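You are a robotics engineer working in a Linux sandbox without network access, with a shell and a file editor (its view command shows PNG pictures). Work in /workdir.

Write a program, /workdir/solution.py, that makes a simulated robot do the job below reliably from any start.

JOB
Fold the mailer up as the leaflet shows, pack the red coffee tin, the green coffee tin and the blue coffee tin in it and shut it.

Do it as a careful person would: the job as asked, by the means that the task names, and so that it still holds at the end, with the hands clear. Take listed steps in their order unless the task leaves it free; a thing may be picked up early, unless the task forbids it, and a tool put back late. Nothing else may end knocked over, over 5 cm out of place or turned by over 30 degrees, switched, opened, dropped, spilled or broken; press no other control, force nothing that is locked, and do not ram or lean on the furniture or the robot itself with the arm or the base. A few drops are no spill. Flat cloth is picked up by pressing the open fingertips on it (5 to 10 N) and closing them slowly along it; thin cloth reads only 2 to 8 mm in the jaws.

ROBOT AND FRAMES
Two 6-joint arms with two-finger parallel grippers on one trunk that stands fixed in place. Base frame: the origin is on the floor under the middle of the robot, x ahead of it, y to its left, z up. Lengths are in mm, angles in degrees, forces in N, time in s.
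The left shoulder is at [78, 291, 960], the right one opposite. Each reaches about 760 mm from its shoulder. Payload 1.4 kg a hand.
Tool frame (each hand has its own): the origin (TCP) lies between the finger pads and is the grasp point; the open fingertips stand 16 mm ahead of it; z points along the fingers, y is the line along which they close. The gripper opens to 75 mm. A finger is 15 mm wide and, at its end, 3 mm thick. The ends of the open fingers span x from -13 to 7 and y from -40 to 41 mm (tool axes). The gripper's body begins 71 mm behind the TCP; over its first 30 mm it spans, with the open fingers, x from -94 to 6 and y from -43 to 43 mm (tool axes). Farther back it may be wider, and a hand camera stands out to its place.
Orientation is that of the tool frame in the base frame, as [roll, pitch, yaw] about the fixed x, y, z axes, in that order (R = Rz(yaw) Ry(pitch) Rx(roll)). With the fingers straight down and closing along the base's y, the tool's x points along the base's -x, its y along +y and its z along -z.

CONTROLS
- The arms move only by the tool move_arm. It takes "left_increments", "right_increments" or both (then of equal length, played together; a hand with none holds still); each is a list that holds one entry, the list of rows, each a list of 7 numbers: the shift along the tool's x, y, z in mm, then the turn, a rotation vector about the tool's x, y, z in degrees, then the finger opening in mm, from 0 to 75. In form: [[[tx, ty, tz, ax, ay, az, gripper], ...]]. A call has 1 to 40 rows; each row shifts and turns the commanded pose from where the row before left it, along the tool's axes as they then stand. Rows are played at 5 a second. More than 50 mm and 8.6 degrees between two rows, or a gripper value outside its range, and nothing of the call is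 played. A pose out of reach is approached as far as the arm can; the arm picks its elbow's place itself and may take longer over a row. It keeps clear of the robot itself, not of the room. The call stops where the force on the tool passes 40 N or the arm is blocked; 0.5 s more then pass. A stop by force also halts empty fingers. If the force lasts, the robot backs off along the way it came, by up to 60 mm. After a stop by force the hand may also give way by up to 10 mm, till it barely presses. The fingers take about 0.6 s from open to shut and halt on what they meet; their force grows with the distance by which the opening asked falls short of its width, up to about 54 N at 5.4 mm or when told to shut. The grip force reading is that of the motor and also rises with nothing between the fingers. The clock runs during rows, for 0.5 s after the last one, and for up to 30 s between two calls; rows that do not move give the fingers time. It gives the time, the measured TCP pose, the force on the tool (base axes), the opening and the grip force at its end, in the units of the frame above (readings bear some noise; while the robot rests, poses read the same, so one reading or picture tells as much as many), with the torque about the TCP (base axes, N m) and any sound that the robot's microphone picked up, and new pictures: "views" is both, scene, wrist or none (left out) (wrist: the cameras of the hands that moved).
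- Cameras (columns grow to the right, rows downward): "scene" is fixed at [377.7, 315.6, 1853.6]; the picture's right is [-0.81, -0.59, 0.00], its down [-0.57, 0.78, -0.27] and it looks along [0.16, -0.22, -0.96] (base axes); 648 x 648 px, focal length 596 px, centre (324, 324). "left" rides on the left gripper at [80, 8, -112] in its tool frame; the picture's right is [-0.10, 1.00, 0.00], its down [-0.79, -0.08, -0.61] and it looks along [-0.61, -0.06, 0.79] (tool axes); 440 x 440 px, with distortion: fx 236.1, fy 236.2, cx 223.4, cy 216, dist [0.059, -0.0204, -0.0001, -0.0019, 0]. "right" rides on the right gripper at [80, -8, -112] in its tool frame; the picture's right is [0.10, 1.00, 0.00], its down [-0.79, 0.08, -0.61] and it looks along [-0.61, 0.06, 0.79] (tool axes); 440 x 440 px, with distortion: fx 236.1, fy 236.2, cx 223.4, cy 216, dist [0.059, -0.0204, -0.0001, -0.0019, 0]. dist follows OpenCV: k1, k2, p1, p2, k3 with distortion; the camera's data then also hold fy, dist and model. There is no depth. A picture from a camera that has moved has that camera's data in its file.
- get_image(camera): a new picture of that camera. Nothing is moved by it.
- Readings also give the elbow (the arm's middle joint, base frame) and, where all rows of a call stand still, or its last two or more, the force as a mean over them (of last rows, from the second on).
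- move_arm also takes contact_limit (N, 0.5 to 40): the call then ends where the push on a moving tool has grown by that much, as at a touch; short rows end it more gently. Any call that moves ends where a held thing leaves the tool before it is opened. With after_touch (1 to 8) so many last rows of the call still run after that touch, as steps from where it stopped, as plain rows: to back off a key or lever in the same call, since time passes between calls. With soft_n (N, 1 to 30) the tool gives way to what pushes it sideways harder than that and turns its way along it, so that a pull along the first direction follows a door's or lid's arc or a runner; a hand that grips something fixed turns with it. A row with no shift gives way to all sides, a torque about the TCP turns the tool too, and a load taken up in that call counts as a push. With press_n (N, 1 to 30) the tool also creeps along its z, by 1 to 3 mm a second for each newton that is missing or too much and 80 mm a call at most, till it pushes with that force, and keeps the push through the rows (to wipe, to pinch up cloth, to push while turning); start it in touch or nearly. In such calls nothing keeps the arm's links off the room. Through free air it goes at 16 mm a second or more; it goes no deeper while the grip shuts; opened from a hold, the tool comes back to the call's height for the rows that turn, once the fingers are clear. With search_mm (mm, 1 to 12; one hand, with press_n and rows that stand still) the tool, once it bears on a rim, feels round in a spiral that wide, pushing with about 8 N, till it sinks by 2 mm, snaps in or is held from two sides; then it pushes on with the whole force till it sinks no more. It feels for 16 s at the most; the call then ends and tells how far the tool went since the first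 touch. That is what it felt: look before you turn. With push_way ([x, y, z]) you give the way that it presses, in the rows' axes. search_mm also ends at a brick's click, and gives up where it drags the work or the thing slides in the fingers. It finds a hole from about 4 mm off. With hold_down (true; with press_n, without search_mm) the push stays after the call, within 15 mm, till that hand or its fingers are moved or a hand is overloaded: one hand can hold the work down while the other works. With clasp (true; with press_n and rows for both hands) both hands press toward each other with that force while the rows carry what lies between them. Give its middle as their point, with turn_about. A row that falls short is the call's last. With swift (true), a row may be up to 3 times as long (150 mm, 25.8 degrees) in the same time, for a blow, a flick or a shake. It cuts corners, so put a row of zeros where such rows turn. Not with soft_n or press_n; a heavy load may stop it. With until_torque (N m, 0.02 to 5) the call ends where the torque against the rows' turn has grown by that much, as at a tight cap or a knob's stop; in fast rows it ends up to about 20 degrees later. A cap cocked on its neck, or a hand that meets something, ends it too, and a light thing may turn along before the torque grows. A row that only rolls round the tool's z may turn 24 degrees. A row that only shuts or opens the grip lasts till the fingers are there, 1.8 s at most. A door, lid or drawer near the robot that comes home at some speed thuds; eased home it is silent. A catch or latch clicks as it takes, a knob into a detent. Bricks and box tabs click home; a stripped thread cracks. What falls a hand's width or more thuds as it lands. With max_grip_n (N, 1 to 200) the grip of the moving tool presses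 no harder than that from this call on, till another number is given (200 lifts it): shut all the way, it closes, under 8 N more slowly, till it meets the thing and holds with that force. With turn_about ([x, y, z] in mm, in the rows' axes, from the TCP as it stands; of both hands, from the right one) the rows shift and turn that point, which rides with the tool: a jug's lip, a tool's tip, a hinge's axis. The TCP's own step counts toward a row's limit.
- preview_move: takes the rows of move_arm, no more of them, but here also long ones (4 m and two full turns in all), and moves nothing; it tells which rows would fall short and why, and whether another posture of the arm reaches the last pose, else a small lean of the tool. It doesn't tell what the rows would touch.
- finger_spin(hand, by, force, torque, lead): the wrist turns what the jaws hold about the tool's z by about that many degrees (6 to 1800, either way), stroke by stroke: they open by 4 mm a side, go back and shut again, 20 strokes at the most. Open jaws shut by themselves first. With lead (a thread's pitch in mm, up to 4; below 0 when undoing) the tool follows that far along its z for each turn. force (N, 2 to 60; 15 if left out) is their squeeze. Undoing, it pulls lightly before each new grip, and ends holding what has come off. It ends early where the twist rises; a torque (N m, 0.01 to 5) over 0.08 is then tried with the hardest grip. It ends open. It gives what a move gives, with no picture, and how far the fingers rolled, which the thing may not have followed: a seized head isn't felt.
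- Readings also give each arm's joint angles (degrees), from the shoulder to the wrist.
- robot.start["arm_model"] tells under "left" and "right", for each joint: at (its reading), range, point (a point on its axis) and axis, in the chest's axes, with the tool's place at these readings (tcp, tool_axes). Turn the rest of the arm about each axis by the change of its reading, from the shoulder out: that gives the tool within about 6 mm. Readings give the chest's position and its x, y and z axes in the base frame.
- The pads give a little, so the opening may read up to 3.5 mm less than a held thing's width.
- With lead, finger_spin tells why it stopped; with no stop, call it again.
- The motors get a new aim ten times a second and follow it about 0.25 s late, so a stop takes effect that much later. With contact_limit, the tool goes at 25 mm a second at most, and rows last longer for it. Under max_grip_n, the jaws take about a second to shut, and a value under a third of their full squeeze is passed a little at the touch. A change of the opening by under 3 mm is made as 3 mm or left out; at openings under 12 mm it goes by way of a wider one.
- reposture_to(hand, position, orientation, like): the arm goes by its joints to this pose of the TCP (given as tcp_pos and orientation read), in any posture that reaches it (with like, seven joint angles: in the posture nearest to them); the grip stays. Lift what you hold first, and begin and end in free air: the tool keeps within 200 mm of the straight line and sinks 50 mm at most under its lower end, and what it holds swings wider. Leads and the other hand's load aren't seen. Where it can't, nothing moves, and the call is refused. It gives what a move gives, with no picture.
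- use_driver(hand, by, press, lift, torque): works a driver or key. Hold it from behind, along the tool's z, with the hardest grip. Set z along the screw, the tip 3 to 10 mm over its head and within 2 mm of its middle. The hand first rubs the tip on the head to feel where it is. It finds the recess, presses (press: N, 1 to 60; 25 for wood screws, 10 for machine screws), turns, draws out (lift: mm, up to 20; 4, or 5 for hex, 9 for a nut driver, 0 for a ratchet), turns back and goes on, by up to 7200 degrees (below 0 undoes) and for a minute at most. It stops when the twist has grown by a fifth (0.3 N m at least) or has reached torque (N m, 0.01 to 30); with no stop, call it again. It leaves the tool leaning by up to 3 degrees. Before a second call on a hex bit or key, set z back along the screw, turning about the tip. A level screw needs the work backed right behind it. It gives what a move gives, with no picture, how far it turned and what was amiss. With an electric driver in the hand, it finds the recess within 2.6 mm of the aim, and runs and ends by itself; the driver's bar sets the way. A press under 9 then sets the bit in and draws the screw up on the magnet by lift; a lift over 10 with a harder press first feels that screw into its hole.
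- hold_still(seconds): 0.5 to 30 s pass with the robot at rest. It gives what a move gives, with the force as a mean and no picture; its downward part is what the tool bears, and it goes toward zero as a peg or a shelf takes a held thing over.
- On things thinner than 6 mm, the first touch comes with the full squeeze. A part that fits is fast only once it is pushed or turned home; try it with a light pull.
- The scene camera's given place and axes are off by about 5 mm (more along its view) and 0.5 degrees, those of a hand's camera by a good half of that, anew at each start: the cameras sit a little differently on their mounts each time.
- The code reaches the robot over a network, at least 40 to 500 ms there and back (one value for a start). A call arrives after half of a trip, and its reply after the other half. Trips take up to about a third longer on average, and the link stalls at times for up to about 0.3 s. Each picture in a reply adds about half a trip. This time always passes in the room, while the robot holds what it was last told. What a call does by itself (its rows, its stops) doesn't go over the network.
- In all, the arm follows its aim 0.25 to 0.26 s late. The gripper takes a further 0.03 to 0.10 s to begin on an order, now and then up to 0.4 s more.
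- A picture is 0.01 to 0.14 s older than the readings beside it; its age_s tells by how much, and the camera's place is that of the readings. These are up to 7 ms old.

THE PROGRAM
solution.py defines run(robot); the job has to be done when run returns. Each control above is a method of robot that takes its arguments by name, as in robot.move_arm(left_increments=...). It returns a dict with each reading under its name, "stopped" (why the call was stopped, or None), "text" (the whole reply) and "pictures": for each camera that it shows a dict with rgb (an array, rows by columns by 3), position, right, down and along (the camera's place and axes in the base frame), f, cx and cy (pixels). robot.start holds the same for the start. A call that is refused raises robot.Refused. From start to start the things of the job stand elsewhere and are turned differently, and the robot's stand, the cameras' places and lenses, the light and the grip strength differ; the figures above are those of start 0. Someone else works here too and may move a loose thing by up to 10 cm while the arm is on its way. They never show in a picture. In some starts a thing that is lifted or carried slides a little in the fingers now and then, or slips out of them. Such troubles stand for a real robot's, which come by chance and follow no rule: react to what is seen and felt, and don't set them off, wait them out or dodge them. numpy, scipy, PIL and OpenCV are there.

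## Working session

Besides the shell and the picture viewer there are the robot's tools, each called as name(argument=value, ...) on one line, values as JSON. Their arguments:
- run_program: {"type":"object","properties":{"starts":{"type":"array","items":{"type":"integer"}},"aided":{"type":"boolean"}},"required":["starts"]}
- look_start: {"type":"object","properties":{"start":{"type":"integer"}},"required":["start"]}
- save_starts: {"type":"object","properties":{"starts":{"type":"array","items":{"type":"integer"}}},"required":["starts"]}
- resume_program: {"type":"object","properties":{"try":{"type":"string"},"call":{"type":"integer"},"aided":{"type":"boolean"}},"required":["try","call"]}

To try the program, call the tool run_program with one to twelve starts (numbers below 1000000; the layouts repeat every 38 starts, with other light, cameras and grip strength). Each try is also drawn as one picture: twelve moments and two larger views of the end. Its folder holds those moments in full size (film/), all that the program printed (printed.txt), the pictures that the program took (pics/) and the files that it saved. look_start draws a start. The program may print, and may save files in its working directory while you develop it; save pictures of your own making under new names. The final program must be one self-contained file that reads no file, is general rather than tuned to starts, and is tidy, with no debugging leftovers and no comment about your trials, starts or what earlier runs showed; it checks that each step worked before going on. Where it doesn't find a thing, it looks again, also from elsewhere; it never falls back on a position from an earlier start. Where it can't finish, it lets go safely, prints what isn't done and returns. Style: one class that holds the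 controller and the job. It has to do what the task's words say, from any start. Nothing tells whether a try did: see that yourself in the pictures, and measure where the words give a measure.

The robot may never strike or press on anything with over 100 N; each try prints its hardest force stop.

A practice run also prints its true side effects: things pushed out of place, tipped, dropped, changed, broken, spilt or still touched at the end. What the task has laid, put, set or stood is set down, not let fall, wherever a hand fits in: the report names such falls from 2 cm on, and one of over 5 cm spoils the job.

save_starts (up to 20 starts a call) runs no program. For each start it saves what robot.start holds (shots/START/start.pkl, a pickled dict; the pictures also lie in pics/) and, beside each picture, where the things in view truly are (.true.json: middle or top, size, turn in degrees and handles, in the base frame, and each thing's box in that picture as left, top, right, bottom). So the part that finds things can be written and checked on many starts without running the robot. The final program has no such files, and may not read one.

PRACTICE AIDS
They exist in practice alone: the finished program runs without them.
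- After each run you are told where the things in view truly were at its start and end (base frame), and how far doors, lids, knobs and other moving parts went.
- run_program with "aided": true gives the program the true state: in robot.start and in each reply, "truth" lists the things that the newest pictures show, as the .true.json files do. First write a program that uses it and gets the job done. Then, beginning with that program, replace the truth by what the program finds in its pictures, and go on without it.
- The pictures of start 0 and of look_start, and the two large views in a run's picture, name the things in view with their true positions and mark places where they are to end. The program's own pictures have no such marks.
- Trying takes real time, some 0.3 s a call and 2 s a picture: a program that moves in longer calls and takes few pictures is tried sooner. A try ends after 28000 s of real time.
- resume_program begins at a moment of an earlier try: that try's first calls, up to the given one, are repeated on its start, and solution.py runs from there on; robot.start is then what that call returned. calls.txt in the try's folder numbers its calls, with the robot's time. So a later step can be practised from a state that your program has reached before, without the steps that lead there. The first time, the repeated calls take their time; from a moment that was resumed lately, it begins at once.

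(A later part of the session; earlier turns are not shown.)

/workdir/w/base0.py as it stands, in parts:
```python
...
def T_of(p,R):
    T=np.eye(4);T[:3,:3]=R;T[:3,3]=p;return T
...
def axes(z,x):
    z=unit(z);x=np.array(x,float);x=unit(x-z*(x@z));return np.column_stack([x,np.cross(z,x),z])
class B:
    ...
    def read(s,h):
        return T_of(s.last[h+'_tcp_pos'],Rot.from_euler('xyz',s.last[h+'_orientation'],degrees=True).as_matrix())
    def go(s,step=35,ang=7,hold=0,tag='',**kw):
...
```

View /workdir/w/r0.png

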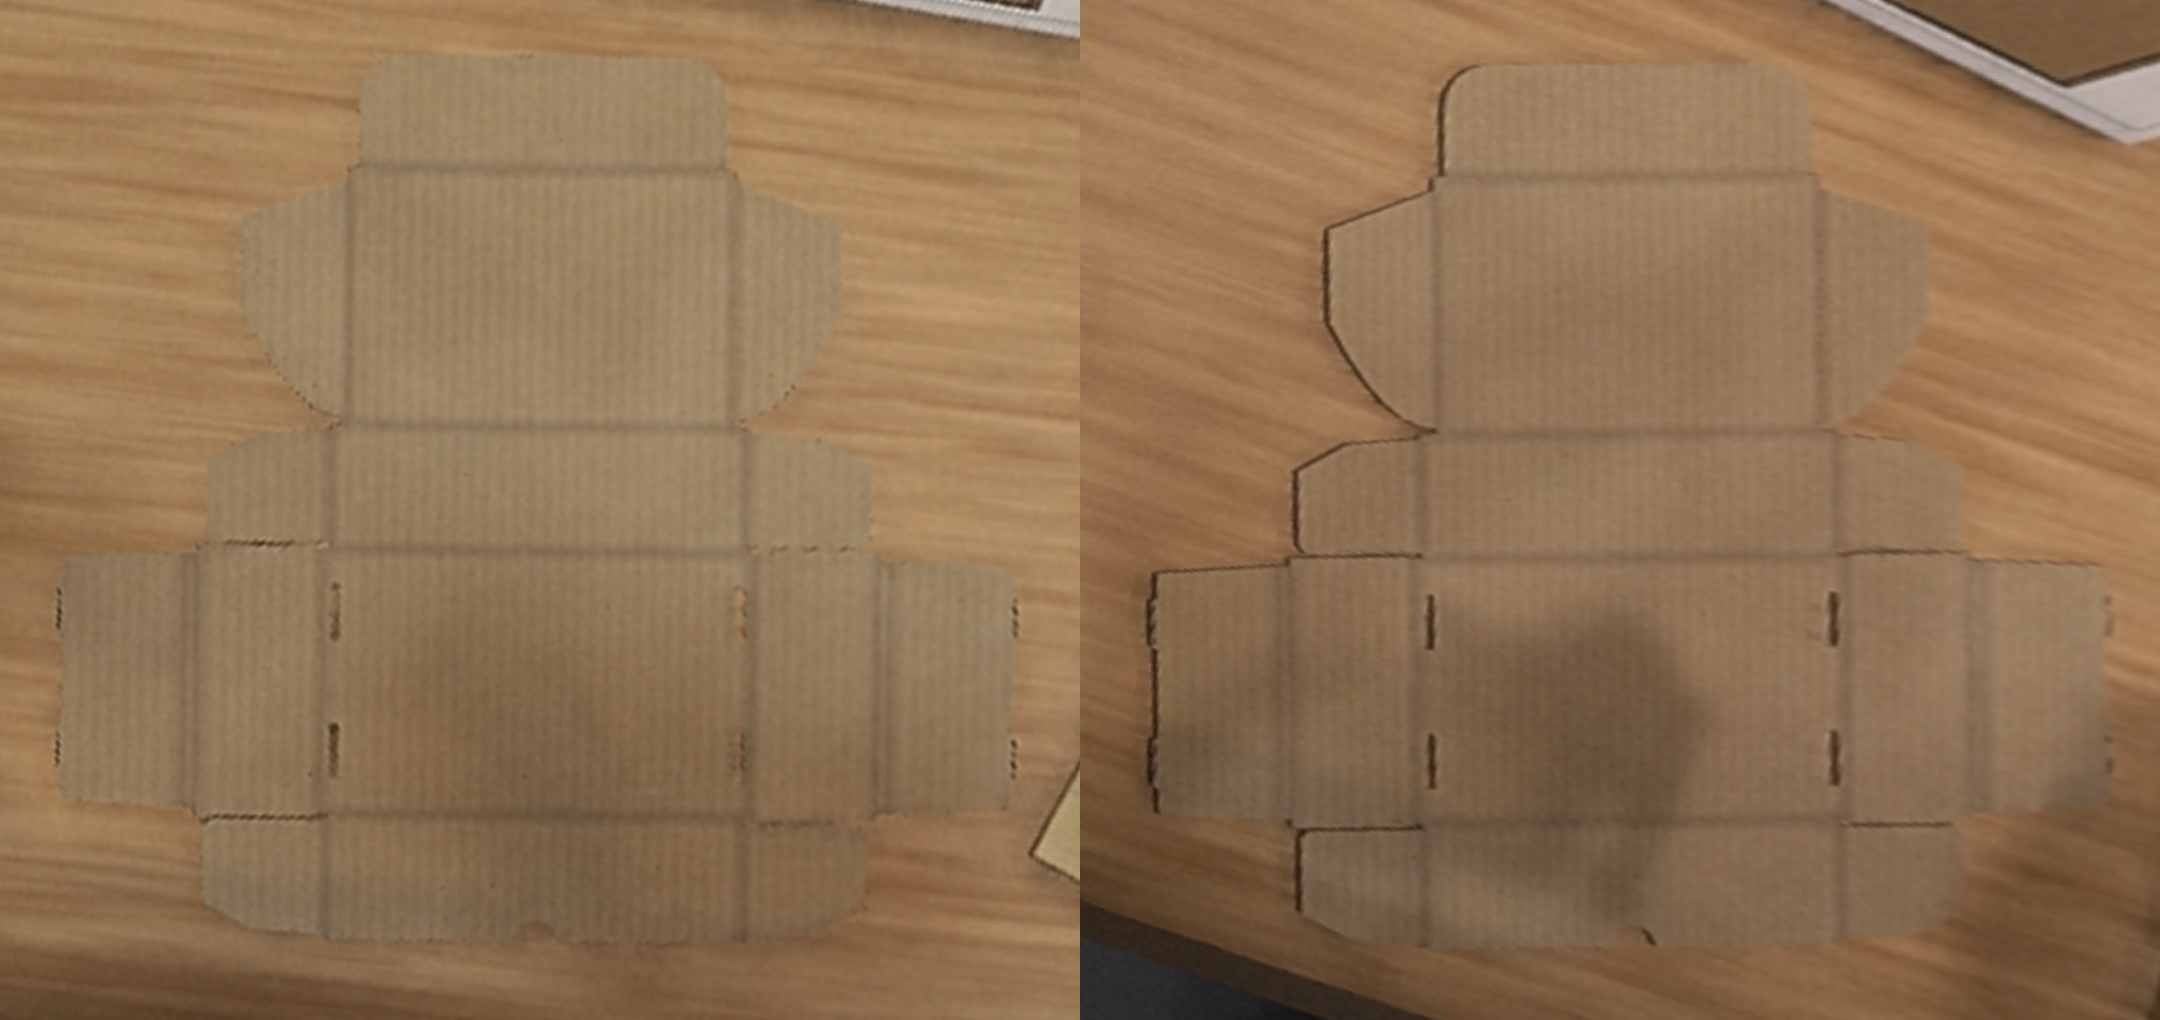

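```bash
cd /workdir; cat > w/flat.py <<'E'
import numpy as np, cv2
from scipy.spatial.transform import Rotation as Rot
from scipy.optimize import least_squares
from scipy import ndimage as ndi
HALF=[(10,-128.7),(105,-128.7),(108,-127),(143,-124.5),(166,-112),(166,-69),(171.4,-66),(171.4,-62.5),(238,-60),(238,60),(171.4,62.5),(171.4,66),(166,69),(166,112),(143,124.5),(108,127),(99,130.5),(112,137),(130,153),(143,172),(150,188),(150,232),(97,251),(97,256.5),(92,256.5),(92,295),(86,308),(73,313.5)]
OUT=np.array(HALF+[(-u,v) for u,v in HALF[::-1]],float)
CRE=[((-95,-66.5),(95,-66.5)),((-95,66.5),(95,66.5)),((-90,129.5),(90,129.5)),((-85,256.5),(85,256.5))]
SLOT=[]
for s in(1,-1):
    CRE+=[((s*108.3,-18),(s*108.3,18)),((s*105,-122),(s*105,-74)),((s*105,74),(s*105,122)),((s*97.2,138),(s*97.2,248)),((s*174.8,-56),(s*174.8,56))]
    SLOT+=[((s*101.3,24),(s*101.3,47)),((s*101.3,-47),(s*101.3,-24)),((s*113,67.3),(s*160,67.3)),((s*113,-67.3),(s*160,-67.3))]
def samples(step=10):
    P=[];N=[];K=[]
    segs=[(OUT[i],OUT[(i+1)%len(OUT)],0) for i in range(len(OUT))]+[(a,b,1) for a,b in CRE]+[(a,b,2) for a,b in SLOT]
    for a,b,k in segs:
        a=np.array(a,float);b=np.array(b,float);L=np.linalg.norm(b-a)
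        if L<18.5 : continue
        n=int(round(L/step)); t=(b-a)/L
        for i in range(n): P.append(a+(b-a)*(i+.5)/n);N.append([t[1],-t[0]]);K.append(k)
    return np.array(P),np.array(N),np.array(K)
SP,SN,SK=samples()
def camT(pic):
    T=np.eye(4); R=np.column_stack([pic['right'],pic['down'],pic['along']]); u,_,v=np.linalg.svd(R); T[:3,:3]=u@v; T[:3,3]=pic['position']; return T
def project(pic,C,P):
    c=(P-C[:3,3])@C[:3,:3]; z=np.maximum(c[...,2],1)
    x=np.clip(c[...,0]/z,-1.5,1.5); y=np.clip(c[...,1]/z,-1.5,1.5)
    if 'dist' in pic:
        k1,k2,p1,p2,k3=pic['dist']; r2=x*x+y*y; rr=np.minimum(r2,2); g=1+k1*rr+k2*rr*rr+k3*rr**3
        x,y=x*g+2*p1*x*y+p2*(r2+2*x*x),y*g+p1*(r2+2*y*y)+2*p2*x*y
    return np.stack([pic['f']*x+pic['cx']-.5,pic.get('fy',pic['f'])*y+pic['cy']-.5],-1)
def feats(pic):
    im=cv2.GaussianBlur(pic['rgb'].astype(np.float32),(0,0),0.6)+4
    lum=np.log(im.sum(2)); sat=np.log(im[...,0]/im[...,2])
    ok=(cv2.GaussianBlur(sat,(0,0),1.2)>0.25)&(im.sum(2)>110)
    ok=cv2.morphologyEx(ok.astype(np.uint8),cv2.MORPH_CLOSE,np.ones((7,7),np.uint8))
    ok=cv2.erode(ok,np.ones((5,5),np.uint8),borderValue=0)
    return np.dstack([lum,sat,ok.astype(np.float32)])
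def P3(p,z=3.): return np.concatenate([p,np.full(p.shape[:-1]+(1,),z)],-1)
def sample(F,q):
    sh=q.shape[:-1]; q=q.reshape(sh[0],-1,2).astype(np.float32)
    return cv2.remap(F,q[...,0],q[...,1],cv2.INTER_LINEAR,borderValue=0).reshape(*sh,-1)
def scores(pic,F,C,rng):
    d=np.arange(-rng-8,rng+8.01,0.5); t=np.arange(-4,4.1,1.)
    TT=np.stack([-SN[:,1],SN[:,0]],1)
    G=SP[:,None,None]+SN[:,None,None]*d[None,:,None,None]+TT[:,None,None]*t[None,None,:,None]
    V=sample(F,project(pic,C,P3(G))); ok=V[...,2].min(2)>.99; lum=V[...,0].mean(2); sat=V[...,1].mean(2)
    e=ndi.gaussian_filter1d(sat,3,1,order=1)*7.5/0.12
    r=ndi.gaussian_filter1d(lum,5,1,order=2)*25/0.03
    r2=ndi.gaussian_filter1d(lum,3,1,order=2)*9/0.06
    S=np.where(SK[:,None]==0,e,np.where(SK[:,None]==1,r,r2))
    S=np.where(ndi.minimum_filter1d(ok,21,1),S,0)
    return d[16:-16],S[:,16:-16]
def delta(x):
    T=np.eye(4);T[:3,:3]=Rot.from_rotvec(np.radians(x[3:])).as_matrix();T[:3,3]=x[:3];return T
def coarse(pic,F,C,rng=50,arng=8):
    s=2.; U,V=np.meshgrid(np.arange(-250-rng,250+rng+1,s),np.arange(-140-rng,325+rng+1,s))
    I=sample(F,project(pic,C,P3(np.stack([U,V],-1)))); ok=cv2.erode((I[...,2]>.99).astype(np.uint8),np.ones((7,7),np.uint8))
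    gx=ndi.gaussian_filter(I[...,1],1,order=(0,1))*ok*2.5/.12; gy=ndi.gaussian_filter(I[...,1],1,order=(1,0))*ok*2.5/.12
    rx=ndi.gaussian_filter(I[...,0],(2,1.3),order=(0,2))*ok*1.7/.03; ry=ndi.gaussian_filter(I[...,0],(1.3,2),order=(2,0))*ok*1.7/.03
    M=[ndi.gaussian_filter(np.clip(a,-1,1),1).astype(np.float32) for a in(gx,gy)]+[ndi.gaussian_filter(np.clip(a,0,1),1).astype(np.float32) for a in(rx,ry)]
    best=(-1e9,)
    for a in np.arange(-arng,arng+.1,1.):
        c,sn=np.cos(np.radians(a)),np.sin(np.radians(a)); R=np.array([[c,-sn],[sn,c]]); p=SP@R.T; n=SN@R.T
        ix=np.clip(np.round((p[:,0]+250)/s).astype(int),0,250); iy=np.clip(np.round((p[:,1]+140)/s).astype(int),0,232)
        tot=0
        for m,w in zip(M,[n[:,0]*(SK==0),n[:,1]*(SK==0),n[:,0]**2*(SK>0),n[:,1]**2*(SK>0)]):
            t=np.zeros((233,251),np.float32); np.add.at(t,(iy,ix),w); tot=tot+cv2.matchTemplate(m,t,cv2.TM_CCORR)
        j,i=np.unravel_index(tot.argmax(),tot.shape)
        if tot.max()>best[0]: best=(tot.max(),i*s-rng,j*s-rng,a)
    return np.linalg.inv(delta([best[1],best[2],0,0,0,best[3]]))@C,best
def fit(pic,C0,sig=(30,30,30,8,8,8),do_coarse=True):
    """C0: camera in the blank's frame (z=0 table)."""
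    F=feats(pic); C=C0;b=None
    if do_coarse: C,b=coarse(pic,F,C0)
    for rng in(14,10,7,5,3,3):
        d,S=scores(pic,F,C,rng); W=np.clip(S,0,1.5)*np.exp(-.5*(d/rng)**2)+1e-3*S
        j=W.argmax(1); i=np.arange(len(j)); w=np.clip(S[i,j],0,1); use=(w>.3)&(j>0)&(j<len(d)-1)
        j=np.clip(j,1,len(d)-2); a,m,c=S[i,j-1],S[i,j],S[i,j+1]; off=d[j]+0.5*np.clip(.5*(a-c)/np.minimum(a-2*m+c,-1e-6),-2,2)
        q=project(pic,C,P3(SP+SN*off[:,None]))[use]; TT=np.stack([-SN[:,1],SN[:,0]],1)
        t=(project(pic,C,P3(SP+TT))-project(pic,C,P3(SP)))[use]; n=np.stack([t[:,1],-t[:,0]],1)/np.linalg.norm(t,axis=1)[:,None]
        P=P3(SP[use]); ww=w[use]
        D=np.linalg.inv(C0)@C; x0=np.r_[D[:3,3],np.degrees(Rot.from_matrix(D[:3,:3]).as_rotvec())]
        def res(x): return np.r_[((project(pic,C0@delta(x),P)-q)*n).sum(1)*ww,x/np.array(sig)]
        r=least_squares(res,x0,loss='cauchy',f_scale=max(.7,rng/4)); C=C0@delta(r.x)
    e=r.fun[:-6]/ww
    return C,dict(n=use.sum(),inl=(abs(e)<1).sum(),rms=np.sqrt(np.mean(np.minimum(e*e,4))),b=b,off=off,use=use,cov=np.linalg.inv(r.jac.T@r.jac))
def blankT(c,yaw): return delta([c[0],c[1],740,0,0,yaw])
def draw(pic,C,s=2):
    im=cv2.resize(pic['rgb'][:,:,::-1],None,fx=s,fy=s,interpolation=cv2.INTER_CUBIC)
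    for p in project(pic,C,P3(SP)): cv2.circle(im,tuple(int(v) for v in (p+.5)*s),1,(255,0,0),-1)
    return im
E
cat > w/t1.py <<'E'
import sys;sys.path.insert(0,'w')
from flat import *; import pickle
np.set_printoptions(precision=1,suppress=True,linewidth=200)
log=pickle.load(open('runs/003_start13/log.pkl','rb'))
Bm=blankT([360,104],-84); ims=[]; offs=[]
for tag,cmd,r in log:
    for c,pic in (r.get('pictures') or {}).items():
        if tag not in('look','park'): continue
        C0=np.linalg.inv(Bm)@camT(pic); C,i=fit(pic,C0)
        E=Bm@C@np.linalg.inv(camT(pic))
        p=np.r_[r['left_tcp_pos'],1]
        print(tag,c,r['left_tcp_pos'],'tcp err',(E@p-p)[:3],'rot',np.degrees(Rot.from_matrix(E[:3,:3]).as_rotvec()),i['n'],i['inl'],round(i['rms'],2),np.array(i['b']))
        if c=='left': ims.append(draw(pic,C))
cv2.imwrite('w/m.png',np.hstack([ims[0],ims[3]]))
E
python3 w/t1.py
```

```text
park scene [299.7, 451.8, 952.4] tcp err [-10.1  -1.6   0.4] rot [-0.5  0.6  0.7] 326 305 0.56 [205.9  -2.    8.   -1. ]
look left [380.0, 110.2, 978.7] tcp err [-0.8 -0.4 -2. ] rot [-0.7  0.4  6.9] 263 226 0.76 [150.8  -6.    4.   -7. ]
look left [380.2, 199.8, 900.0] tcp err [-0.4  1.4 -0.8] rot [-1.3  0.5  7.1] 194 164 0.81 [115.5 -10.   -8.   -8. ]
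look left [484.1, 133.6, 900.6] tcp err [ 1.9  2.1 -0.2] rot [-0.8  1.5  7.1] 157 125 0.86 [ 97.1 -16.    2.   -7. ]
look left [343.5, 44.9, 877.1] tcp err [-0.8  0.7 -2.4] rot [-0.2  0.6  6.9] 177 148 0.81 [100.4   4.   10.   -7. ]
```

View /workdir/w/m.png

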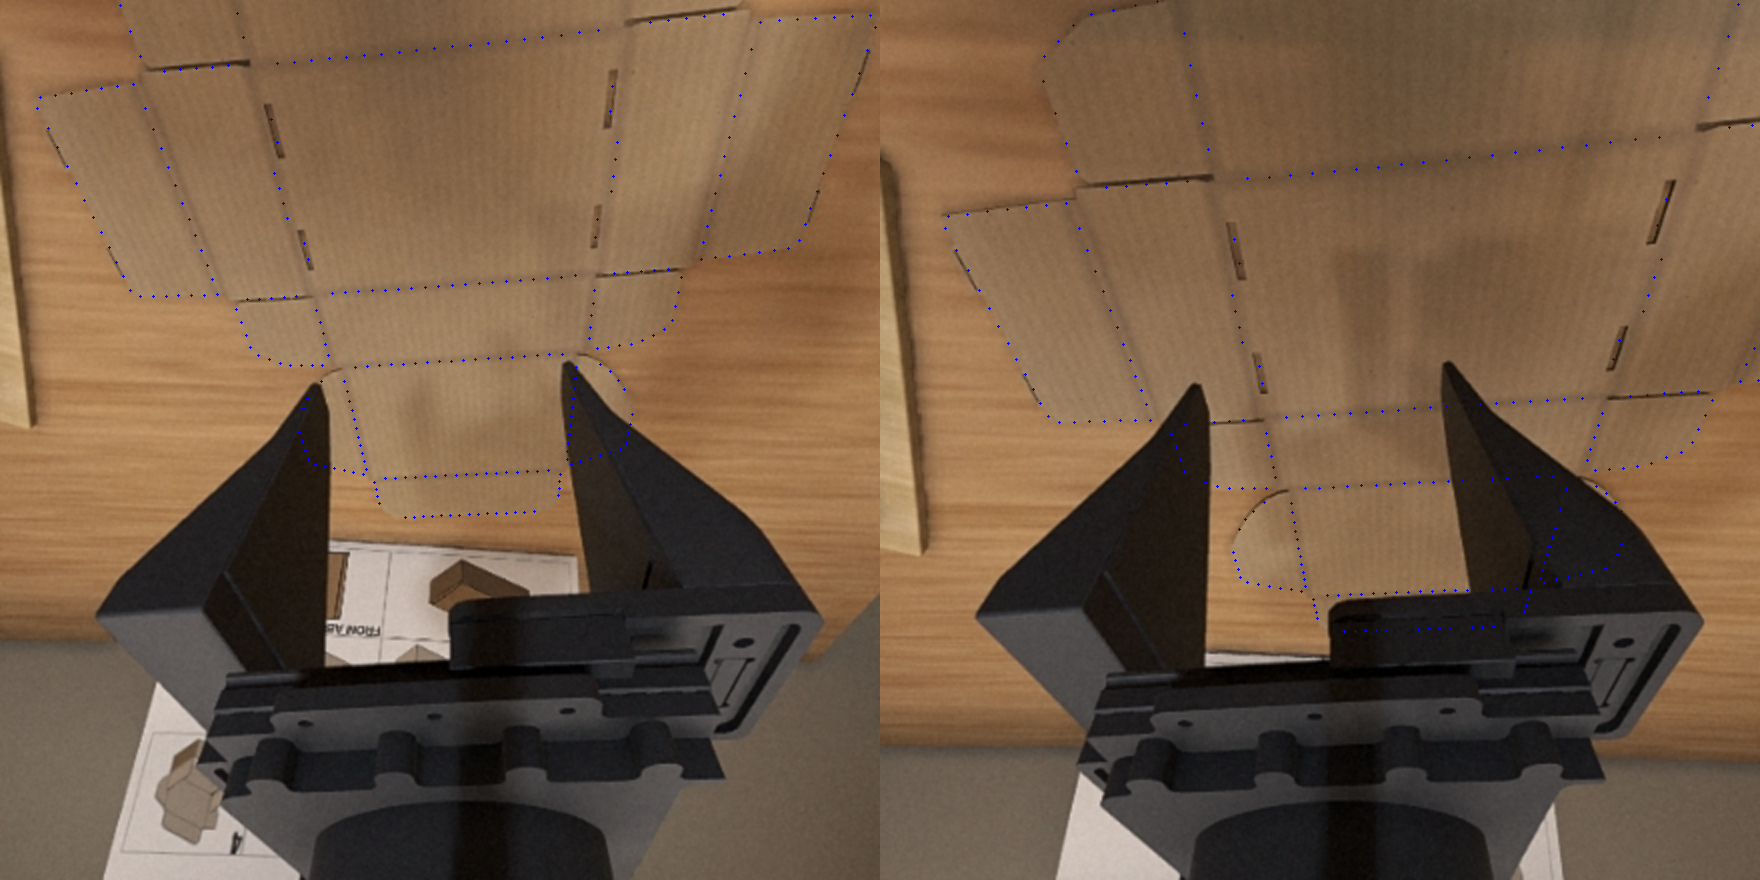

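```bash
cd /workdir; cat >> w/base0.py <<'E'
def ik(hand,T):
    R=T[:3,:3];p=T[:3,3]
    W=p-166.5*R[:,2]-44*R[:,0]
    d=W-[60,300 if hand=='left' else -300,960.]; az=np.arctan2(d[1],d[0]); er=np.array([np.cos(az),np.sin(az),0]); et=np.array([-er[1],er[0],0])
    z=R[:,2]; q5=np.arcsin(np.clip(z@et,-1,1)); pit=np.arctan2(z@er,z[2])%(2*np.pi)
    d4=er*np.sin(pit)+np.array([0,0,1])*np.cos(pit)
    J4=d-73.9*d4; r=J4@er-20; h=J4[2]; L=np.hypot(r,h)
    c=(L*L-264**2-252.2**2)/(2*264*252.2)
    e=np.arccos(np.clip(c,-1,1)); q2=np.arctan2(r,h)-np.arctan2(252.2*np.sin(e),264+252.2*np.cos(e)); q3=e+np.radians(13.77)
    q4=pit-q2-q3
    x0=np.cross(et,d4); y0=np.cross(z,x0)
    q6=np.arctan2(R[:,0]@y0,R[:,0]@x0)
    return np.degrees([az,q2,q3,q4,q5,q6]),L
def margin(hand,T):
    q,L=ik(hand,T)
    return min(516-L,(88-abs(q[3]))*3,(88-abs(q[4]))*3,(118-abs(q[5]))*3,(118-q[1])*3,(175-q[2])*3)
def fk(hand,q):
    a,q2,q3,q4,q5,q6=np.radians(q); er=np.array([np.cos(a),np.sin(a),0]); et=np.array([-er[1],er[0],0]); ez=np.array([0,0,1.])
    dd=lambda t: er*np.sin(t)+ez*np.cos(t)
    d4=dd(q2+q3+q4)
    W=np.array([60,300 if hand=='left' else -300,960.])+20*er+264*dd(q2)+252.2*dd(q2+q3-np.radians(13.77))+73.9*d4
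    z=d4*np.cos(q5)+et*np.sin(q5); x0=np.cross(et,d4); x=x0*np.cos(q6)+np.cross(z,x0)*np.sin(q6)
    return T_of(W+166.5*z+44*x,np.column_stack([x,np.cross(z,x),z]))
def jgo(b,h,T,**kw):
    qa,qb=ik(h,b.cmd[h])[0],ik(h,T)[0]
    n=1
    while True:
        Ts=[b.cmd[h]]+[fk(h,qa+(qb-qa)*(i+1)/n) for i in range(n)]
        rows=[]
        for A,Bb in zip(Ts,Ts[1:]):
            D=np.linalg.inv(A)@Bb; rows.append([*map(float,D[:3,3]),*map(float,np.degrees(Rot.from_matrix(D[:3,:3]).as_rotvec())),b.grip[h]])
        r=np.array(rows)
        if np.linalg.norm(r[:,:3],axis=1).max()<40 and np.linalg.norm(r[:,3:6],axis=1).max()<8: break
        n+=1
    rows+=[[0,0,0,0,0,0,b.grip[h]]]*2
    b.last=b.r.move_arm(**{h+'_increments':[rows]},**kw); b.cmd[h]=Ts[-1]; b.log.append((h,dict(b.cmd),b.last))
    M=b.read(h); print(h,M[:3,3]-T[:3,3],b.last['stopped'])
E
cat w/base0.py - > solution.py <<'E'
def run(robot):
    b=B(robot); rng=np.random.default_rng(1)
    m=[t for t in robot.start['truth'] if t['name']=='mailer'][0] if isinstance(robot.start['truth'],list) else None
    print(type(robot.start['truth']))
    c=np.array(m['centre'])
    D=axes([0,0,-1],[-1,0,0])
    park={'left':T_of([300,500,950],D),'right':T_of([300,-500,950],D)}
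    b.go(**park,views='scene',tag='park')
    for h in('left','right'):
        k=0
        while k<14:
            t=rng.normal(0,.45,2); a=rng.uniform(0,2*np.pi)
            T=T_of(c+[rng.uniform(-120,150),rng.uniform(-200,200),rng.uniform(70,200)],axes([t[0],t[1],-1],[np.cos(a),np.sin(a),0]))
            if margin(h,T)<15 or (T@[80,0,-112,1])[0]<220 or T[0,3]<250 or (T@[80,0,-112,1])[2]<880 or (T@[-44,0,-166,1])[0]<250: continue
            cam=(T@[80,0,-112,1])[:3]; v=T[:3,:3]@[-.3,0,.95]
            if v[2]>-.6 or np.linalg.norm(cam+v*(741-cam[2])/v[2]-c-[30,0,0])>90: continue
            if abs(ik(h,T)[0][5]-ik(h,b.cmd[h])[0][5])>150: continue
            jgo(b,h,T,views='wrist'); k+=1
        jgo(b,h,park[h])
    pickle.dump(b.log,open('log.pkl','wb'))
E
```

```text
(no output)
```

run_program(starts=[13,14], aided=true)

```text
start 13: the program ran to its end; ended at 96 s after 31 calls; force stops 0; side effects: none; picture: runs/004_start13/film.png
truly, at the start (base frame, mm): mailer middle [360.0, 104.0, 741.0], turned -84.0 degrees; coffee tin middle [503.0, -294.0, 768.0], turned -121.0 degrees; mailer inside top [364.0, 105.0, 743.0], turned -84.0 degrees; coffee tin middle [416.0, -258.0, 768.0], turned -112.0 degrees; coffee tin middle [328.0, -222.0, 768.0], turned -103.0 degrees; mailer front wall middle [263.0, 95.0, 741.0], turned to 0.0 degrees (shut 90.0, open 0.0); sample board middle [416.0, -258.0, 745.0], turned -112.0 degrees; mailer right front ear middle [278.0, -39.0, 741.0], turned to -0.0 degrees (shut 90.0, open 0.0); mailer right inner wall middle [381.0, -104.0, 741.0], turned to 0.0 degrees (shut 90.0, open 0.0); mailer right outer wall middle [374.0, -35.0, 741.0], turned to 0.0 degrees (shut 90.0, open 0.0);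 mailer right wall top middle [378.0, -70.0, 741.0], turned to 0.0 degrees (shut 90.0, open 0.0); mailer left front ear middle [251.0, 229.0, 741.0], turned to -0.0 degrees (shut 90.0, open 0.0); mailer back wall middle [458.0, 114.0, 741.0], turned to -0.0 degrees (shut 90.0, open 0.0); mailer left outer wall middle [346.0, 244.0, 741.0], turned to 0.0 degrees (shut 90.0, open 0.0); mailer right back ear middle [470.0, -20.0, 741.0], turned to 0.0 degrees (shut 90.0, open 0.0); mailer left wall top middle [343.0, 278.0, 741.0], turned to 0.0 degrees (shut 90.0, open 0.0)
truly, at the end (base frame, mm): mailer middle [360.0, 104.0, 741.0], turned -84.0 degrees; coffee tin middle [503.0, -294.0, 768.0], turned -121.0 degrees; mailer inside top [364.0, 105.0, 743.0], turned -84.0 degrees; coffee tin middle [416.0, -258.0, 768.0], turned -112.0 degrees; coffee tin middle [328.0, -222.0, 768.0], turned -103.0 degrees; mailer left inner wall middle [339.0, 313.0, 741.0], turned to 0.0 degrees (shut 90.0, open 0.0); mailer left wall top middle [343.0, 278.0, 741.0], turned to 0.0 degrees (shut 90.0, open 0.0); mailer left outer wall middle [346.0, 244.0, 741.0], turned to 0.0 degrees (shut 90.0, open 0.0); sample board middle [416.0, -258.0, 745.0], turned -112.0 degrees; mailer left front ear middle [251.0, 229.0, 741.0], turned to -0.0 degrees (shut 90.0, open 0.0); mailer left back ear middle [443.0, 248.0, 741.0], turned to 0.0 degrees (shut 90.0, open 0.0); mailer left lid wing middle [543.0, 244.0, 741.0], turned to 0.0 degrees (shut 90.0, open 0.0); mailer right inner wall middle [381.0, -104.0, 741.0], turned to 0.0 degrees (shut 90.0, open 0.0)
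truly, parts that move: mailer front wall turns from 90 (shut) to 0 (open) degrees: 0 at the start, 0 to 0 on the way, 0 at the end; mailer right front ear turns from 90 (shut) to 0 (open) degrees: -0 at the start, -0 to -0 on the way, -0 at the end; mailer right inner wall turns from 90 (shut) to 0 (open) degrees: 0 at the start, 0 to 0 on the way, 0 at the end; mailer right outer wall turns from 90 (shut) to 0 (open) degrees: 0 at the start, 0 to 0 on the way, 0 at the end; mailer right wall top turns from 90 (shut) to 0 (open) degrees: 0 at the start, 0 to 0 on the way, 0 at the end; mailer left front ear turns from 90 (shut) to 0 (open) degrees: -0 at the start, -0 to -0 on the way, -0 at the end; mailer back wall turns from 90 (shut) to 0 (open) degrees: -0 at the start, -0 to -0 on the way, -0 at the end; mailer left outer wall turns from 90 (shut) to 0 (open) degrees: 0 at the start, 0 to 0 on the way, 0 at the end
<class 'list'>
park left t 3.2 cmd [300. 500. 950.] err [-0.9  1.  -1.9] [ 0.3 -0.1 -0.1] F [-1.9, -1.8, -0.9] w 75.0 None
park right t 3.2 cmd [ 300. -500.  950.] err [-0.9  0.4 -0.6] [-0.4 -0.1 -0.1] F [-1.6, 1.0, -1.2] w 75.0 None
left [-0.2  1.   0.1] None
left [0.5 1.1 0.7] None
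left [ 1.   0.3 -0.6] None
left [-0.8  0.4 -0.7] None
left [-0.2 -0.5 -1.4] None
left [ 0.5  0.4 -0.3] None
left [ 0.3 -0.2  0.4] None
left [2.2 0.  1.3] None
left [ 2.   0.5 -1.5] None
left [-0.4 -0.7  0. ] None
left [ 0.2  1.3 -2.4] None
left [ 1.2  1.4 -0.9] None
left [-0.1  0.6 -0.7] None
left [-0.5 -0.1  0.2] None
left [ 0.  -1.1 -1.4] None
right [ 2.1 -1.3  0.6] None
right [ 0.2 -1.6 -1.7] None
right [ 0.4 -0.8 -0.9] None
right [-0.3 -0.8 -2.2] None
right [ 1.9 -0.8  0.5] None
right [ 0.3  0.1 -0.2] None
right [ 0.5 -0.4 -0.4] None
right [-1.7 -1.4  0.6] None
right [0.1 0.6 0.5] None
right [ 1.   0.5 -0.5] None
right [-0.1  0.4 -2.8] None
right [0.9 0.2 0.5] None
right [-1.7 -0.6 -2. ] None
right [-0.   0.9 -0.1] None
right [-0.5  0.1 -1.3] None

start 14: the program ran to its end; ended at 93 s after 31 calls; force stops 0; side effects: none; picture: runs/004_start14/film.png
truly, at the start (base frame, mm): mailer middle [353.0, 66.0, 741.0], turned -102.0 degrees; coffee tin middle [488.0, -280.0, 768.0], turned 64.0 degrees; mailer inside top [357.0, 65.0, 743.0], turned -102.0 degrees; coffee tin middle [579.0, -307.0, 768.0], turned 73.0 degrees; coffee tin middle [670.0, -334.0, 768.0], turned 82.0 degrees; mailer front wall middle [258.0, 86.0, 741.0], turned to 0.0 degrees (shut 90.0, open 0.0); mailer right front ear middle [231.0, -46.0, 741.0], turned to -0.0 degrees (shut 90.0, open 0.0); mailer right outer wall middle [324.0, -71.0, 741.0], turned to 0.0 degrees (shut 90.0, open 0.0); mailer right wall top middle [317.0, -106.0, 741.0], turned to 0.0 degrees (shut 90.0, open 0.0); mailer right inner wall middle [310.0, -139.0, 741.0], turned to 0.0 degrees (shut 90.0, open 0.0); mailer back wall middle [449.0, 45.0, 741.0], turned to -0.0 degrees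 (shut 90.0, open 0.0); mailer right back ear middle [420.0, -86.0, 741.0], turned to 0.0 degrees (shut 90.0, open 0.0); mailer left front ear middle [286.0, 217.0, 741.0], turned to -0.0 degrees (shut 90.0, open 0.0); mailer left outer wall middle [382.0, 202.0, 741.0], turned to 0.0 degrees (shut 90.0, open 0.0); mailer left wall top middle [389.0, 237.0, 741.0], turned to 0.0 degrees (shut 90.0, open 0.0); mailer left back ear middle [476.0, 177.0, 741.0], turned to 0.0 degrees (shut 90.0, open 0.0)
truly, at the end (base frame, mm): mailer middle [353.0, 66.0, 741.0], turned -102.0 degrees; coffee tin middle [488.0, -280.0, 768.0], turned 64.0 degrees; mailer inside top [357.0, 65.0, 743.0], turned -102.0 degrees; coffee tin middle [579.0, -307.0, 768.0], turned 73.0 degrees; coffee tin middle [670.0, -334.0, 768.0], turned 82.0 degrees; mailer left inner wall middle [396.0, 270.0, 741.0], turned to 0.0 degrees (shut 90.0, open 0.0); mailer left wall top middle [389.0, 237.0, 741.0], turned to 0.0 degrees (shut 90.0, open 0.0); mailer left front ear middle [286.0, 217.0, 741.0], turned to -0.0 degrees (shut 90.0, open 0.0); mailer left outer wall middle [382.0, 202.0, 741.0], turned to 0.0 degrees (shut 90.0, open 0.0); sample board middle [579.0, -307.0, 745.0], turned 73.0 degrees; mailer right inner wall middle [310.0, -139.0, 741.0], turned to 0.0 degrees (shut 90.0, open 0.0); mailer left back ear middle [476.0, 177.0, 741.0], turned to 0.0 degrees (shut 90.0, open 0.0); mailer right wall top middle [317.0, -106.0, 741.0], turned to 0.0 degrees (shut 90.0, open 0.0)
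truly, parts that move: mailer front wall turns from 90 (shut) to 0 (open) degrees: 0 at the start, 0 to 0 on the way, 0 at the end; mailer right front ear turns from 90 (shut) to 0 (open) degrees: -0 at the start, -0 to -0 on the way, -0 at the end; mailer right outer wall turns from 90 (shut) to 0 (open) degrees: 0 at the start, 0 to 0 on the way, 0 at the end; mailer right wall top turns from 90 (shut) to 0 (open) degrees: 0 at the start, 0 to 0 on the way, 0 at the end; mailer right inner wall turns from 90 (shut) to 0 (open) degrees: 0 at the start, 0 to 0 on the way, 0 at the end; mailer back wall turns from 90 (shut) to 0 (open) degrees: -0 at the start, -0 to -0 on the way, -0 at the end; mailer right back ear turns from 90 (shut) to 0 (open) degrees: 0 at the start, 0 to 0 on the way, 0 at the end; mailer left front ear turns from 90 (shut) to 0 (open) degrees: -0 at the start, -0 to -0 on the way, -0 at the end
<class 'list'>
park left t 3.4 cmd [300. 500. 950.] err [-5.2  2.1  3.9] [ 0.4 -0.2  0. ] F [-2.3, -1.9, -1.1] w 75.0 None
park right t 3.4 cmd [ 300. -500.  950.] err [-1.2 -0.2 -0.3] [-0.1  0.2 -0.1] F [-3.2, 2.6, -1.3] w 75.0 None
left [1.2 0.6 4. ] None
left [ 2.4 -0.3  2.4] None
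left [-0.3 -1.1  0. ] None
left [0.4 0.7 0.5] None
left [-0.5  1.2  1. ] None
left [-0.7  0.1  0.8] None
left [-0.1  1.6  0.8] None
left [3.2 1.2 1.1] None
left [-0.1 -0.1  1.6] None
left [ 0.5  0.9 -0.1] None
left [0.3 0.7 1.4] None
left [-0.4  1.9 -0.3] None
left [-0.2 -0.1 -1.6] None
left [-0.2  1.1  0.7] None
left [ 2.5 -2.4  0.3] None
right [-0.7  2.7  4.5] None
right [-1.2  0.2 -0.6] None
right [-1.   0.3  1. ] None
right [-0.9  0.4  1.7] None
right [-0.6  0.4 -1.7] None
right [-0.8 -0.4 -0.5] None
right [ 0.5 -0.7  1.7] None
right [-0.5 -0.1 -0.4] None
right [-0.5 -1.3 -0. ] None
right [-0.8 -1.7 -0.5] None
right [-0.9 -0.7 -0.6] None
right [-1.  -1.5 -0.7] None
right [-2.1 -0.6  0.6] None
right [0.2 1.6 0.5] None
right [ 1.2 -0.5  0.8] None
```

```bash
cd /workdir; cat > w/t2.py <<'E'
import sys;sys.path.insert(0,'w')
from flat import *; import pickle
from base0 import ik,fk,T_of
np.set_printoptions(precision=1,suppress=True,linewidth=200)
out={}
for run,c0,yaw in(('004_start13',[360,104],-84),('004_start14',[353,66],-102)):
    log=pickle.load(open(f'runs/{run}/log.pkl','rb')); Bm=blankT(c0,yaw)
    for tag,cmd,r in log:
        for c,pic in (r.get('pictures') or {}).items():
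            if c=='scene': continue
            C0=np.linalg.inv(Bm)@camT(pic); C,i=fit(pic,C0)
            T=T_of(r[c+'_tcp_pos'],Rot.from_euler('xyz',r[c+'_orientation'],degrees=True).as_matrix())
            Tt=Bm@C@np.linalg.inv(camT(pic))@T; D=np.linalg.inv(T)@Tt
            print(c[0],ik(c,T)[0].round(),'dW',(Tt-T)[:3,3],'rotT',np.degrees(Rot.from_matrix(D[:3,:3]).as_rotvec()),'dq',ik(c,Tt)[0]-ik(c,T)[0],i['n'],i['inl'])
            out.setdefault((run,c),[]).append((T,Tt,i,camT(pic),cmd[c]))
pickle.dump(out,open('w/cal.pkl','wb'))
E
python3 w/t2.py
```

```text
l [-32.   9. 121.  32.  12.  16.] dW [-4.   2.2 -3.3] rotT [ 1.1 -0.2 -6.8] dq [ 1.5 -0.7  1.1 -0.7 -1.6 -5.4] 199 179
l [-33.  58.  55.  75.  10.  40.] dW [-2.1  5.9 -3.1] rotT [ 1.3 -0.7 -7.2] dq [ 1.5 -0.1  0.7 -0.5 -1.2 -5.7] 138 98
l [-31.  26. 109.  36.  -7. -13.] dW [-1.2  1.5  0.2] rotT [ 0.4  0.2 -7. ] dq [ 1.1 -0.4  0.8 -0.2 -0.6 -5.9] 157 130
l [ -14.   17.  157.  -36.   -9. -108.] dW [3.4 5.8 1.3] rotT [-0.6  0.9 -6.7] dq [ 1.9  0.6  0.  -0.2 -2.3 -5.3] 139 119
l [-10.   3. 144.   6. -12. -62.] dW [2.1 1.8 2.5] rotT [ 0.4  0.9 -6.8] dq [ 1.6 -0.   0.3  0.1 -1.7 -5.4] 184 158
l [-34.   5. 127.  31. -14.  68.] dW [-3.9  6.1 -1.6] rotT [ 0.2 -0.5 -6.7] dq [ 1.3 -0.3  0.5  0.1 -0.9 -5.4] 144 127
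l [-48.  17. 109.  49.  -3.  75.] dW [-3.9  6.1 -2.9] rotT [ 0.6 -0.2 -6.6] dq [ 0.7  0.2  0.3  0.1 -0.5 -5.9] 116 95
l [-37.  51.  61.  74.  -3.  85.] dW [-2.   6.6 -2.5] rotT [ 0.3 -0.7 -7. ] dq [ 0.9  0.3  0.1 -0.2 -0.6 -6.1] 131 111
l [-48.  22.  93.  71.  10.  96.] dW [-2.6  6.8 -4.2] rotT [ 0.3 -1.  -6.7] dq [ 0.8  0.1  0.7 -0.6 -0.9 -5.9] 167 139
l [-36.  28.  96.  43.  17.  -9.] dW [-2.6  1.4 -2.9] rotT [ 0.8  0.7 -6.4] dq [ 1.  -0.4  0.9 -0.3 -1.2 -5.5] 174 151
l [ -8.  25.  98.  46. -28. -69.] dW [4.6 5.4 3.2] rotT [ 0.1  1.2 -7.1] dq [ 1.5  0.4 -0.4  1.1 -1.4 -5.3] 171 151
l [ 12.  16. 109.  61. -40.   1.] dW [3.2 1.9 2.9] rotT [ 1.7 -0.7 -6.6] dq [ 1.6  0.4  0.2 -0.2 -1.5 -5.2] 265 235
l [  2.  50.  79.  62. -44.  29.] dW [0.9 2.2 4.9] rotT [ 0.7 -1.1 -6.6] dq [ 1.1  0.1 -0.1  0.2 -0.9 -5.7] 174 150
l [-35.  61.  50.  82. -12. 106.] dW [-0.7  8.4 -0.8] rotT [-0.5 -0.6 -6.8] dq [ 0.9 -0.4  1.2 -0.8 -0.5 -6. ] 124 109
r [ 48.  49.  64.  63.  -3. 108.] dW [  4.3 -10.3 -12.1] rotT [ 2.  -2.2 -2.6] dq [-0.7  2.6 -2.4  2.3 -1.5 -3.2] 149 124
r [ 50.  52.  58.  59.  -2. -18.] dW [  9.8 -11.6  -8.8] rotT [ 0.8  4.1 -2.3] dq [-0.9  4.4 -5.9  5.  -1.9 -3. ] 195 167
r [ 44.  29. 105.  16.   2.  47.] dW [-2.1 -8.8 -6.2] rotT [ 3.9  2.1 -2.1] dq [-0.   1.7 -3.1  5.6 -1.3 -2.2] 136 122
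r [ 37.  18. 127.  -2.   3.  64.] dW [  7.1  -6.3 -17.6] rotT [ 3.   0.3 -2.6] dq [-0.8  3.8 -2.6  1.7 -0.6 -3.4] 165 154
r [ 44.  48.  73.  43.  20. -48.] dW [  8.9 -10.2 -11.5] rotT [-0.9  4.2 -1.3] dq [-0.6  3.9 -5.1  5.  -2.5 -3. ] 136 126
r [45. 45. 64. 52. -2. 57.] dW [  5.3  -9.8 -13.3] rotT [ 3.7  0.4 -2.3] dq [-0.5  3.6 -4.2  3.9 -1.6 -2.6] 167 148
r [47. 52. 58. 54. 17. 19.] dW [  6.7 -10.  -13.4] rotT [ 3.4  2.5 -1.2] dq [-0.4  4.1 -5.4  4.9 -2.4 -2.5] 180 151
r [42. 21. 90. 53.  6. 34.] dW [  5.9  -8.5 -13.2] rotT [ 3.1  1.7 -2.2] dq [-0.6  3.1 -2.   2.  -1.6 -3. ] 259 231
r [47. 30. 98. 30.  1. 60.] dW [  6.3 -11.  -15.3] rotT [ 3.3 -0.1 -2.5] dq [-0.8  2.7 -1.7  1.8 -1.6 -3.2] 195 165
r [34. 58. 62. 55. 38. 97.] dW [  0.5  -1.6 -13.2] rotT [ 2.2 -2.4 -0.4] dq [ 0.3  3.6 -5.2  4.5 -2.1 -1.9] 168 113
r [ 37.  37.  84.  56.   8. 101.] dW [  2.2  -9.5 -11.8] rotT [ 1.9 -1.8 -1.8] dq [-0.7  2.2 -1.3  1.5 -1.4 -2.7] 127 107
r [55. 47. 61. 58. -5. 85.] dW [  4.9 -11.3 -16. ] rotT [ 3.  -1.8 -3. ] dq [-0.5  2.4 -1.4  1.7 -2.  -3.2] 204 171
r [20. 36. 96. 56. 39. 91.] dW [-0.1  0.6 -9.4] rotT [ 1.6 -1.6 -0.7] dq [ 0.5  2.2 -2.1  1.6 -1.5 -1.4] 148 133
r [44. 37. 70. 61.  7. 53.] dW [  4.   -9.  -14.5] rotT [ 3.5  0.3 -2.1] dq [-0.3  2.8 -2.   2.2 -1.9 -2.7] 242 197
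l [-38.  12. 116.  35.  13.  10.] dW [-3.  -0.3 -1.4] rotT [-1.4  0.  -0.7] dq [-1.  -0.2  0.9 -0.6  1.7 -1.6] 182 168
l [-37.  65.  42.  82.  10.  35.] dW [-1.8 -2.9 -0.1] rotT [-1.4  1.2 -1. ] dq [-0.9  0.8 -1.1  0.7  1.7 -1.9] 155 117
l [-37.  28. 105.  36.  -7. -19.] dW [-1.7 -1.6 -2.3] rotT [-2.1 -1.2 -1.1] dq [-1.3 -0.4  0.9 -1.   2.6 -2.4] 145 110
l [-19.   3. 144.   5.  -8. -69.] dW [ 1.6 -0.1  0.6] rotT [-0.6 -1.3 -0.8] dq [-0.7 -0.2 -0.3  0.6  1.8 -1.5] 181 160
l [-40.   8. 124.  30. -12.  61.] dW [-4.   2.7 -1.9] rotT [-1.2  2.1 -1. ] dq [-1.4 -0.6  1.3 -0.8  2.9 -2.3] 150 144
l [-53.  22. 103.  50.  -2.  70.] dW [-4.3  2.5 -1.6] rotT [-0.8  2.5 -0.8] dq [-1.5 -0.4  1.4 -0.9  2.8 -2.3] 132 112
l [-41.  56.  52.  78.  -4.  81.] dW [-2.1  1.8  0.1] rotT [-0.3  2.4 -0.8] dq [-0.8 -0.6  1.4 -0.7  2.3 -1.7] 135 115
l [-53.  28.  84.  75.  10.  92.] dW [-2.4  2.9  0.3] rotT [-0.2  2.3 -0.9] dq [-1.  -0.9  1.9 -1.1  2.1 -1.8] 172 152
l [-41.  32.  89.  47.  18. -14.] dW [-2.  -2.1 -0.9] rotT [-1.3 -0.4 -0.7] dq [-0.9  0.2  0.2 -0.1  1.6 -1.6] 162 143
l [-13.  25.  99.  43. -26. -75.] dW [ 3.6 -0.8 -2.4] rotT [-1.  -1.5 -1.1] dq [-0.5  0.8 -1.5  1.   1.8 -1.4] 172 157
l [  5.  11. 114.  55. -40.  -8.] dW [-0.9 -2.4 -2.1] rotT [-1.5 -0.3 -0.7] dq [-1.  -0.5  0.5 -0.8  1.6 -2. ] 250 227
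l [ -3.  47.  85.  55. -44.  22.] dW [-2.3 -2.8 -2.2] rotT [-1.4  0.4 -0.7] dq [-0.8 -0.7  1.1 -1.4  1.4 -1.9] 191 168
l [-43.  36.  87.  55.   4.  17.] dW [-2.9 -0.6 -1.1] rotT [-1.8  0.7 -1. ] dq [-1.   0.1  0.4 -0.2  1.9 -2. ] 185 143
l [-19.   5. 136.  12. -18.  70.] dW [-4.4  1.7 -2.1] rotT [-0.2  1.5 -0.7] dq [-0.8 -0.5  0.9 -0.2  1.8 -1.4] 221 200
r [ 56.  51.  63.  49. -14.  69.] dW [  1.5 -14.3  -4.3] rotT [ 2.6 -0.1  0.8] dq [-0.8 -0.4  1.3  1.4 -0.8  0.7] 159 131
r [ 44.  31.  99.  39.  13. -55.] dW [  3.5 -11.4  -0.4] rotT [-1.2  1.8  2.5] dq [-1.3  1.  -1.6  3.  -0.5  0.7] 169 140
r [ 48.  43.  74.  53.  -1. -20.] dW [  4.3 -12.3   1.3] rotT [-0.2  2.6  1.9] dq [-1.4  1.3 -2.4  3.7 -0.5  0.6] 173 148
r [46. 53. 50. 71. -9. 36.] dW [  0.6 -11.5   0.2] rotT [1.9 1.1 1.2] dq [-0.8  0.  -0.   1.9 -0.8  0.7] 165 142
r [ 41.  23. 114.  14.   4.  44.] dW [ -4.4 -36.7  -5.3] rotT [2.1 0.9 1.8] dq [-3.8 -3.3  5.4  0.2  0.9 -1.7] 100 86
r [ 32.  13. 134.  -3.   5.  60.] dW [-0.5 -9.8 -7. ] rotT [2.4 0.2 1.9] dq [-1.1  0.5 -0.   1.7 -0.4  0.8] 178 162
r [ 41.  41.  85.  39.  21. -51.] dW [  4.7 -13.1  -0.6] rotT [-0.9  2.3  3. ] dq [-1.3  1.3 -2.7  4.1 -0.9  0.8] 136 123
r [43. 37. 78. 46. -1. 54.] dW [  1.7 -12.4  -2.9] rotT [2.7 0.6 1.7] dq [-1.   0.6 -0.8  2.8 -0.7  0.8] 164 148
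r [45. 43. 74. 48. 17. 17.] dW [  5.3 -11.6  -2. ] rotT [2.1 2.1 3. ] dq [-1.2  1.7 -2.8  4.2 -1.1  0.9] 146 134
r [38. 15. 99. 51.  8. 30.] dW [  0.7 -10.7  -2.6] rotT [1.9 1.2 2.2] dq [-1.2  0.5 -0.3  2.  -0.8  0.8] 254 221
r [ 43.  24. 108.  26.   3.  57.] dW [  1.5 -11.8  -4.1] rotT [2.7 0.1 2.1] dq [-1.   0.3 -0.2  2.2 -1.   1.1] 183 150
r [31. 52. 74. 53. 39. 93.] dW [ 2.9 -7.1 -2.5] rotT [ 2.2 -1.5  3.4] dq [-0.6  1.6 -3.3  5.1 -1.4  0.8] 202 138
r [34. 31. 94. 53.  9. 97.] dW [  1.7 -11.3  -0.6] rotT [ 2.  -0.6  2.2] dq [-1.4  0.5 -0.8  2.6 -0.3  0.5] 137 95
r [53. 38. 76. 52. -5. 83.] dW [  1.3 -13.6  -4. ] rotT [ 2.5 -1.   1.5] dq [-0.7 -0.3  0.8  1.8 -1.1  1. ] 195 161
```

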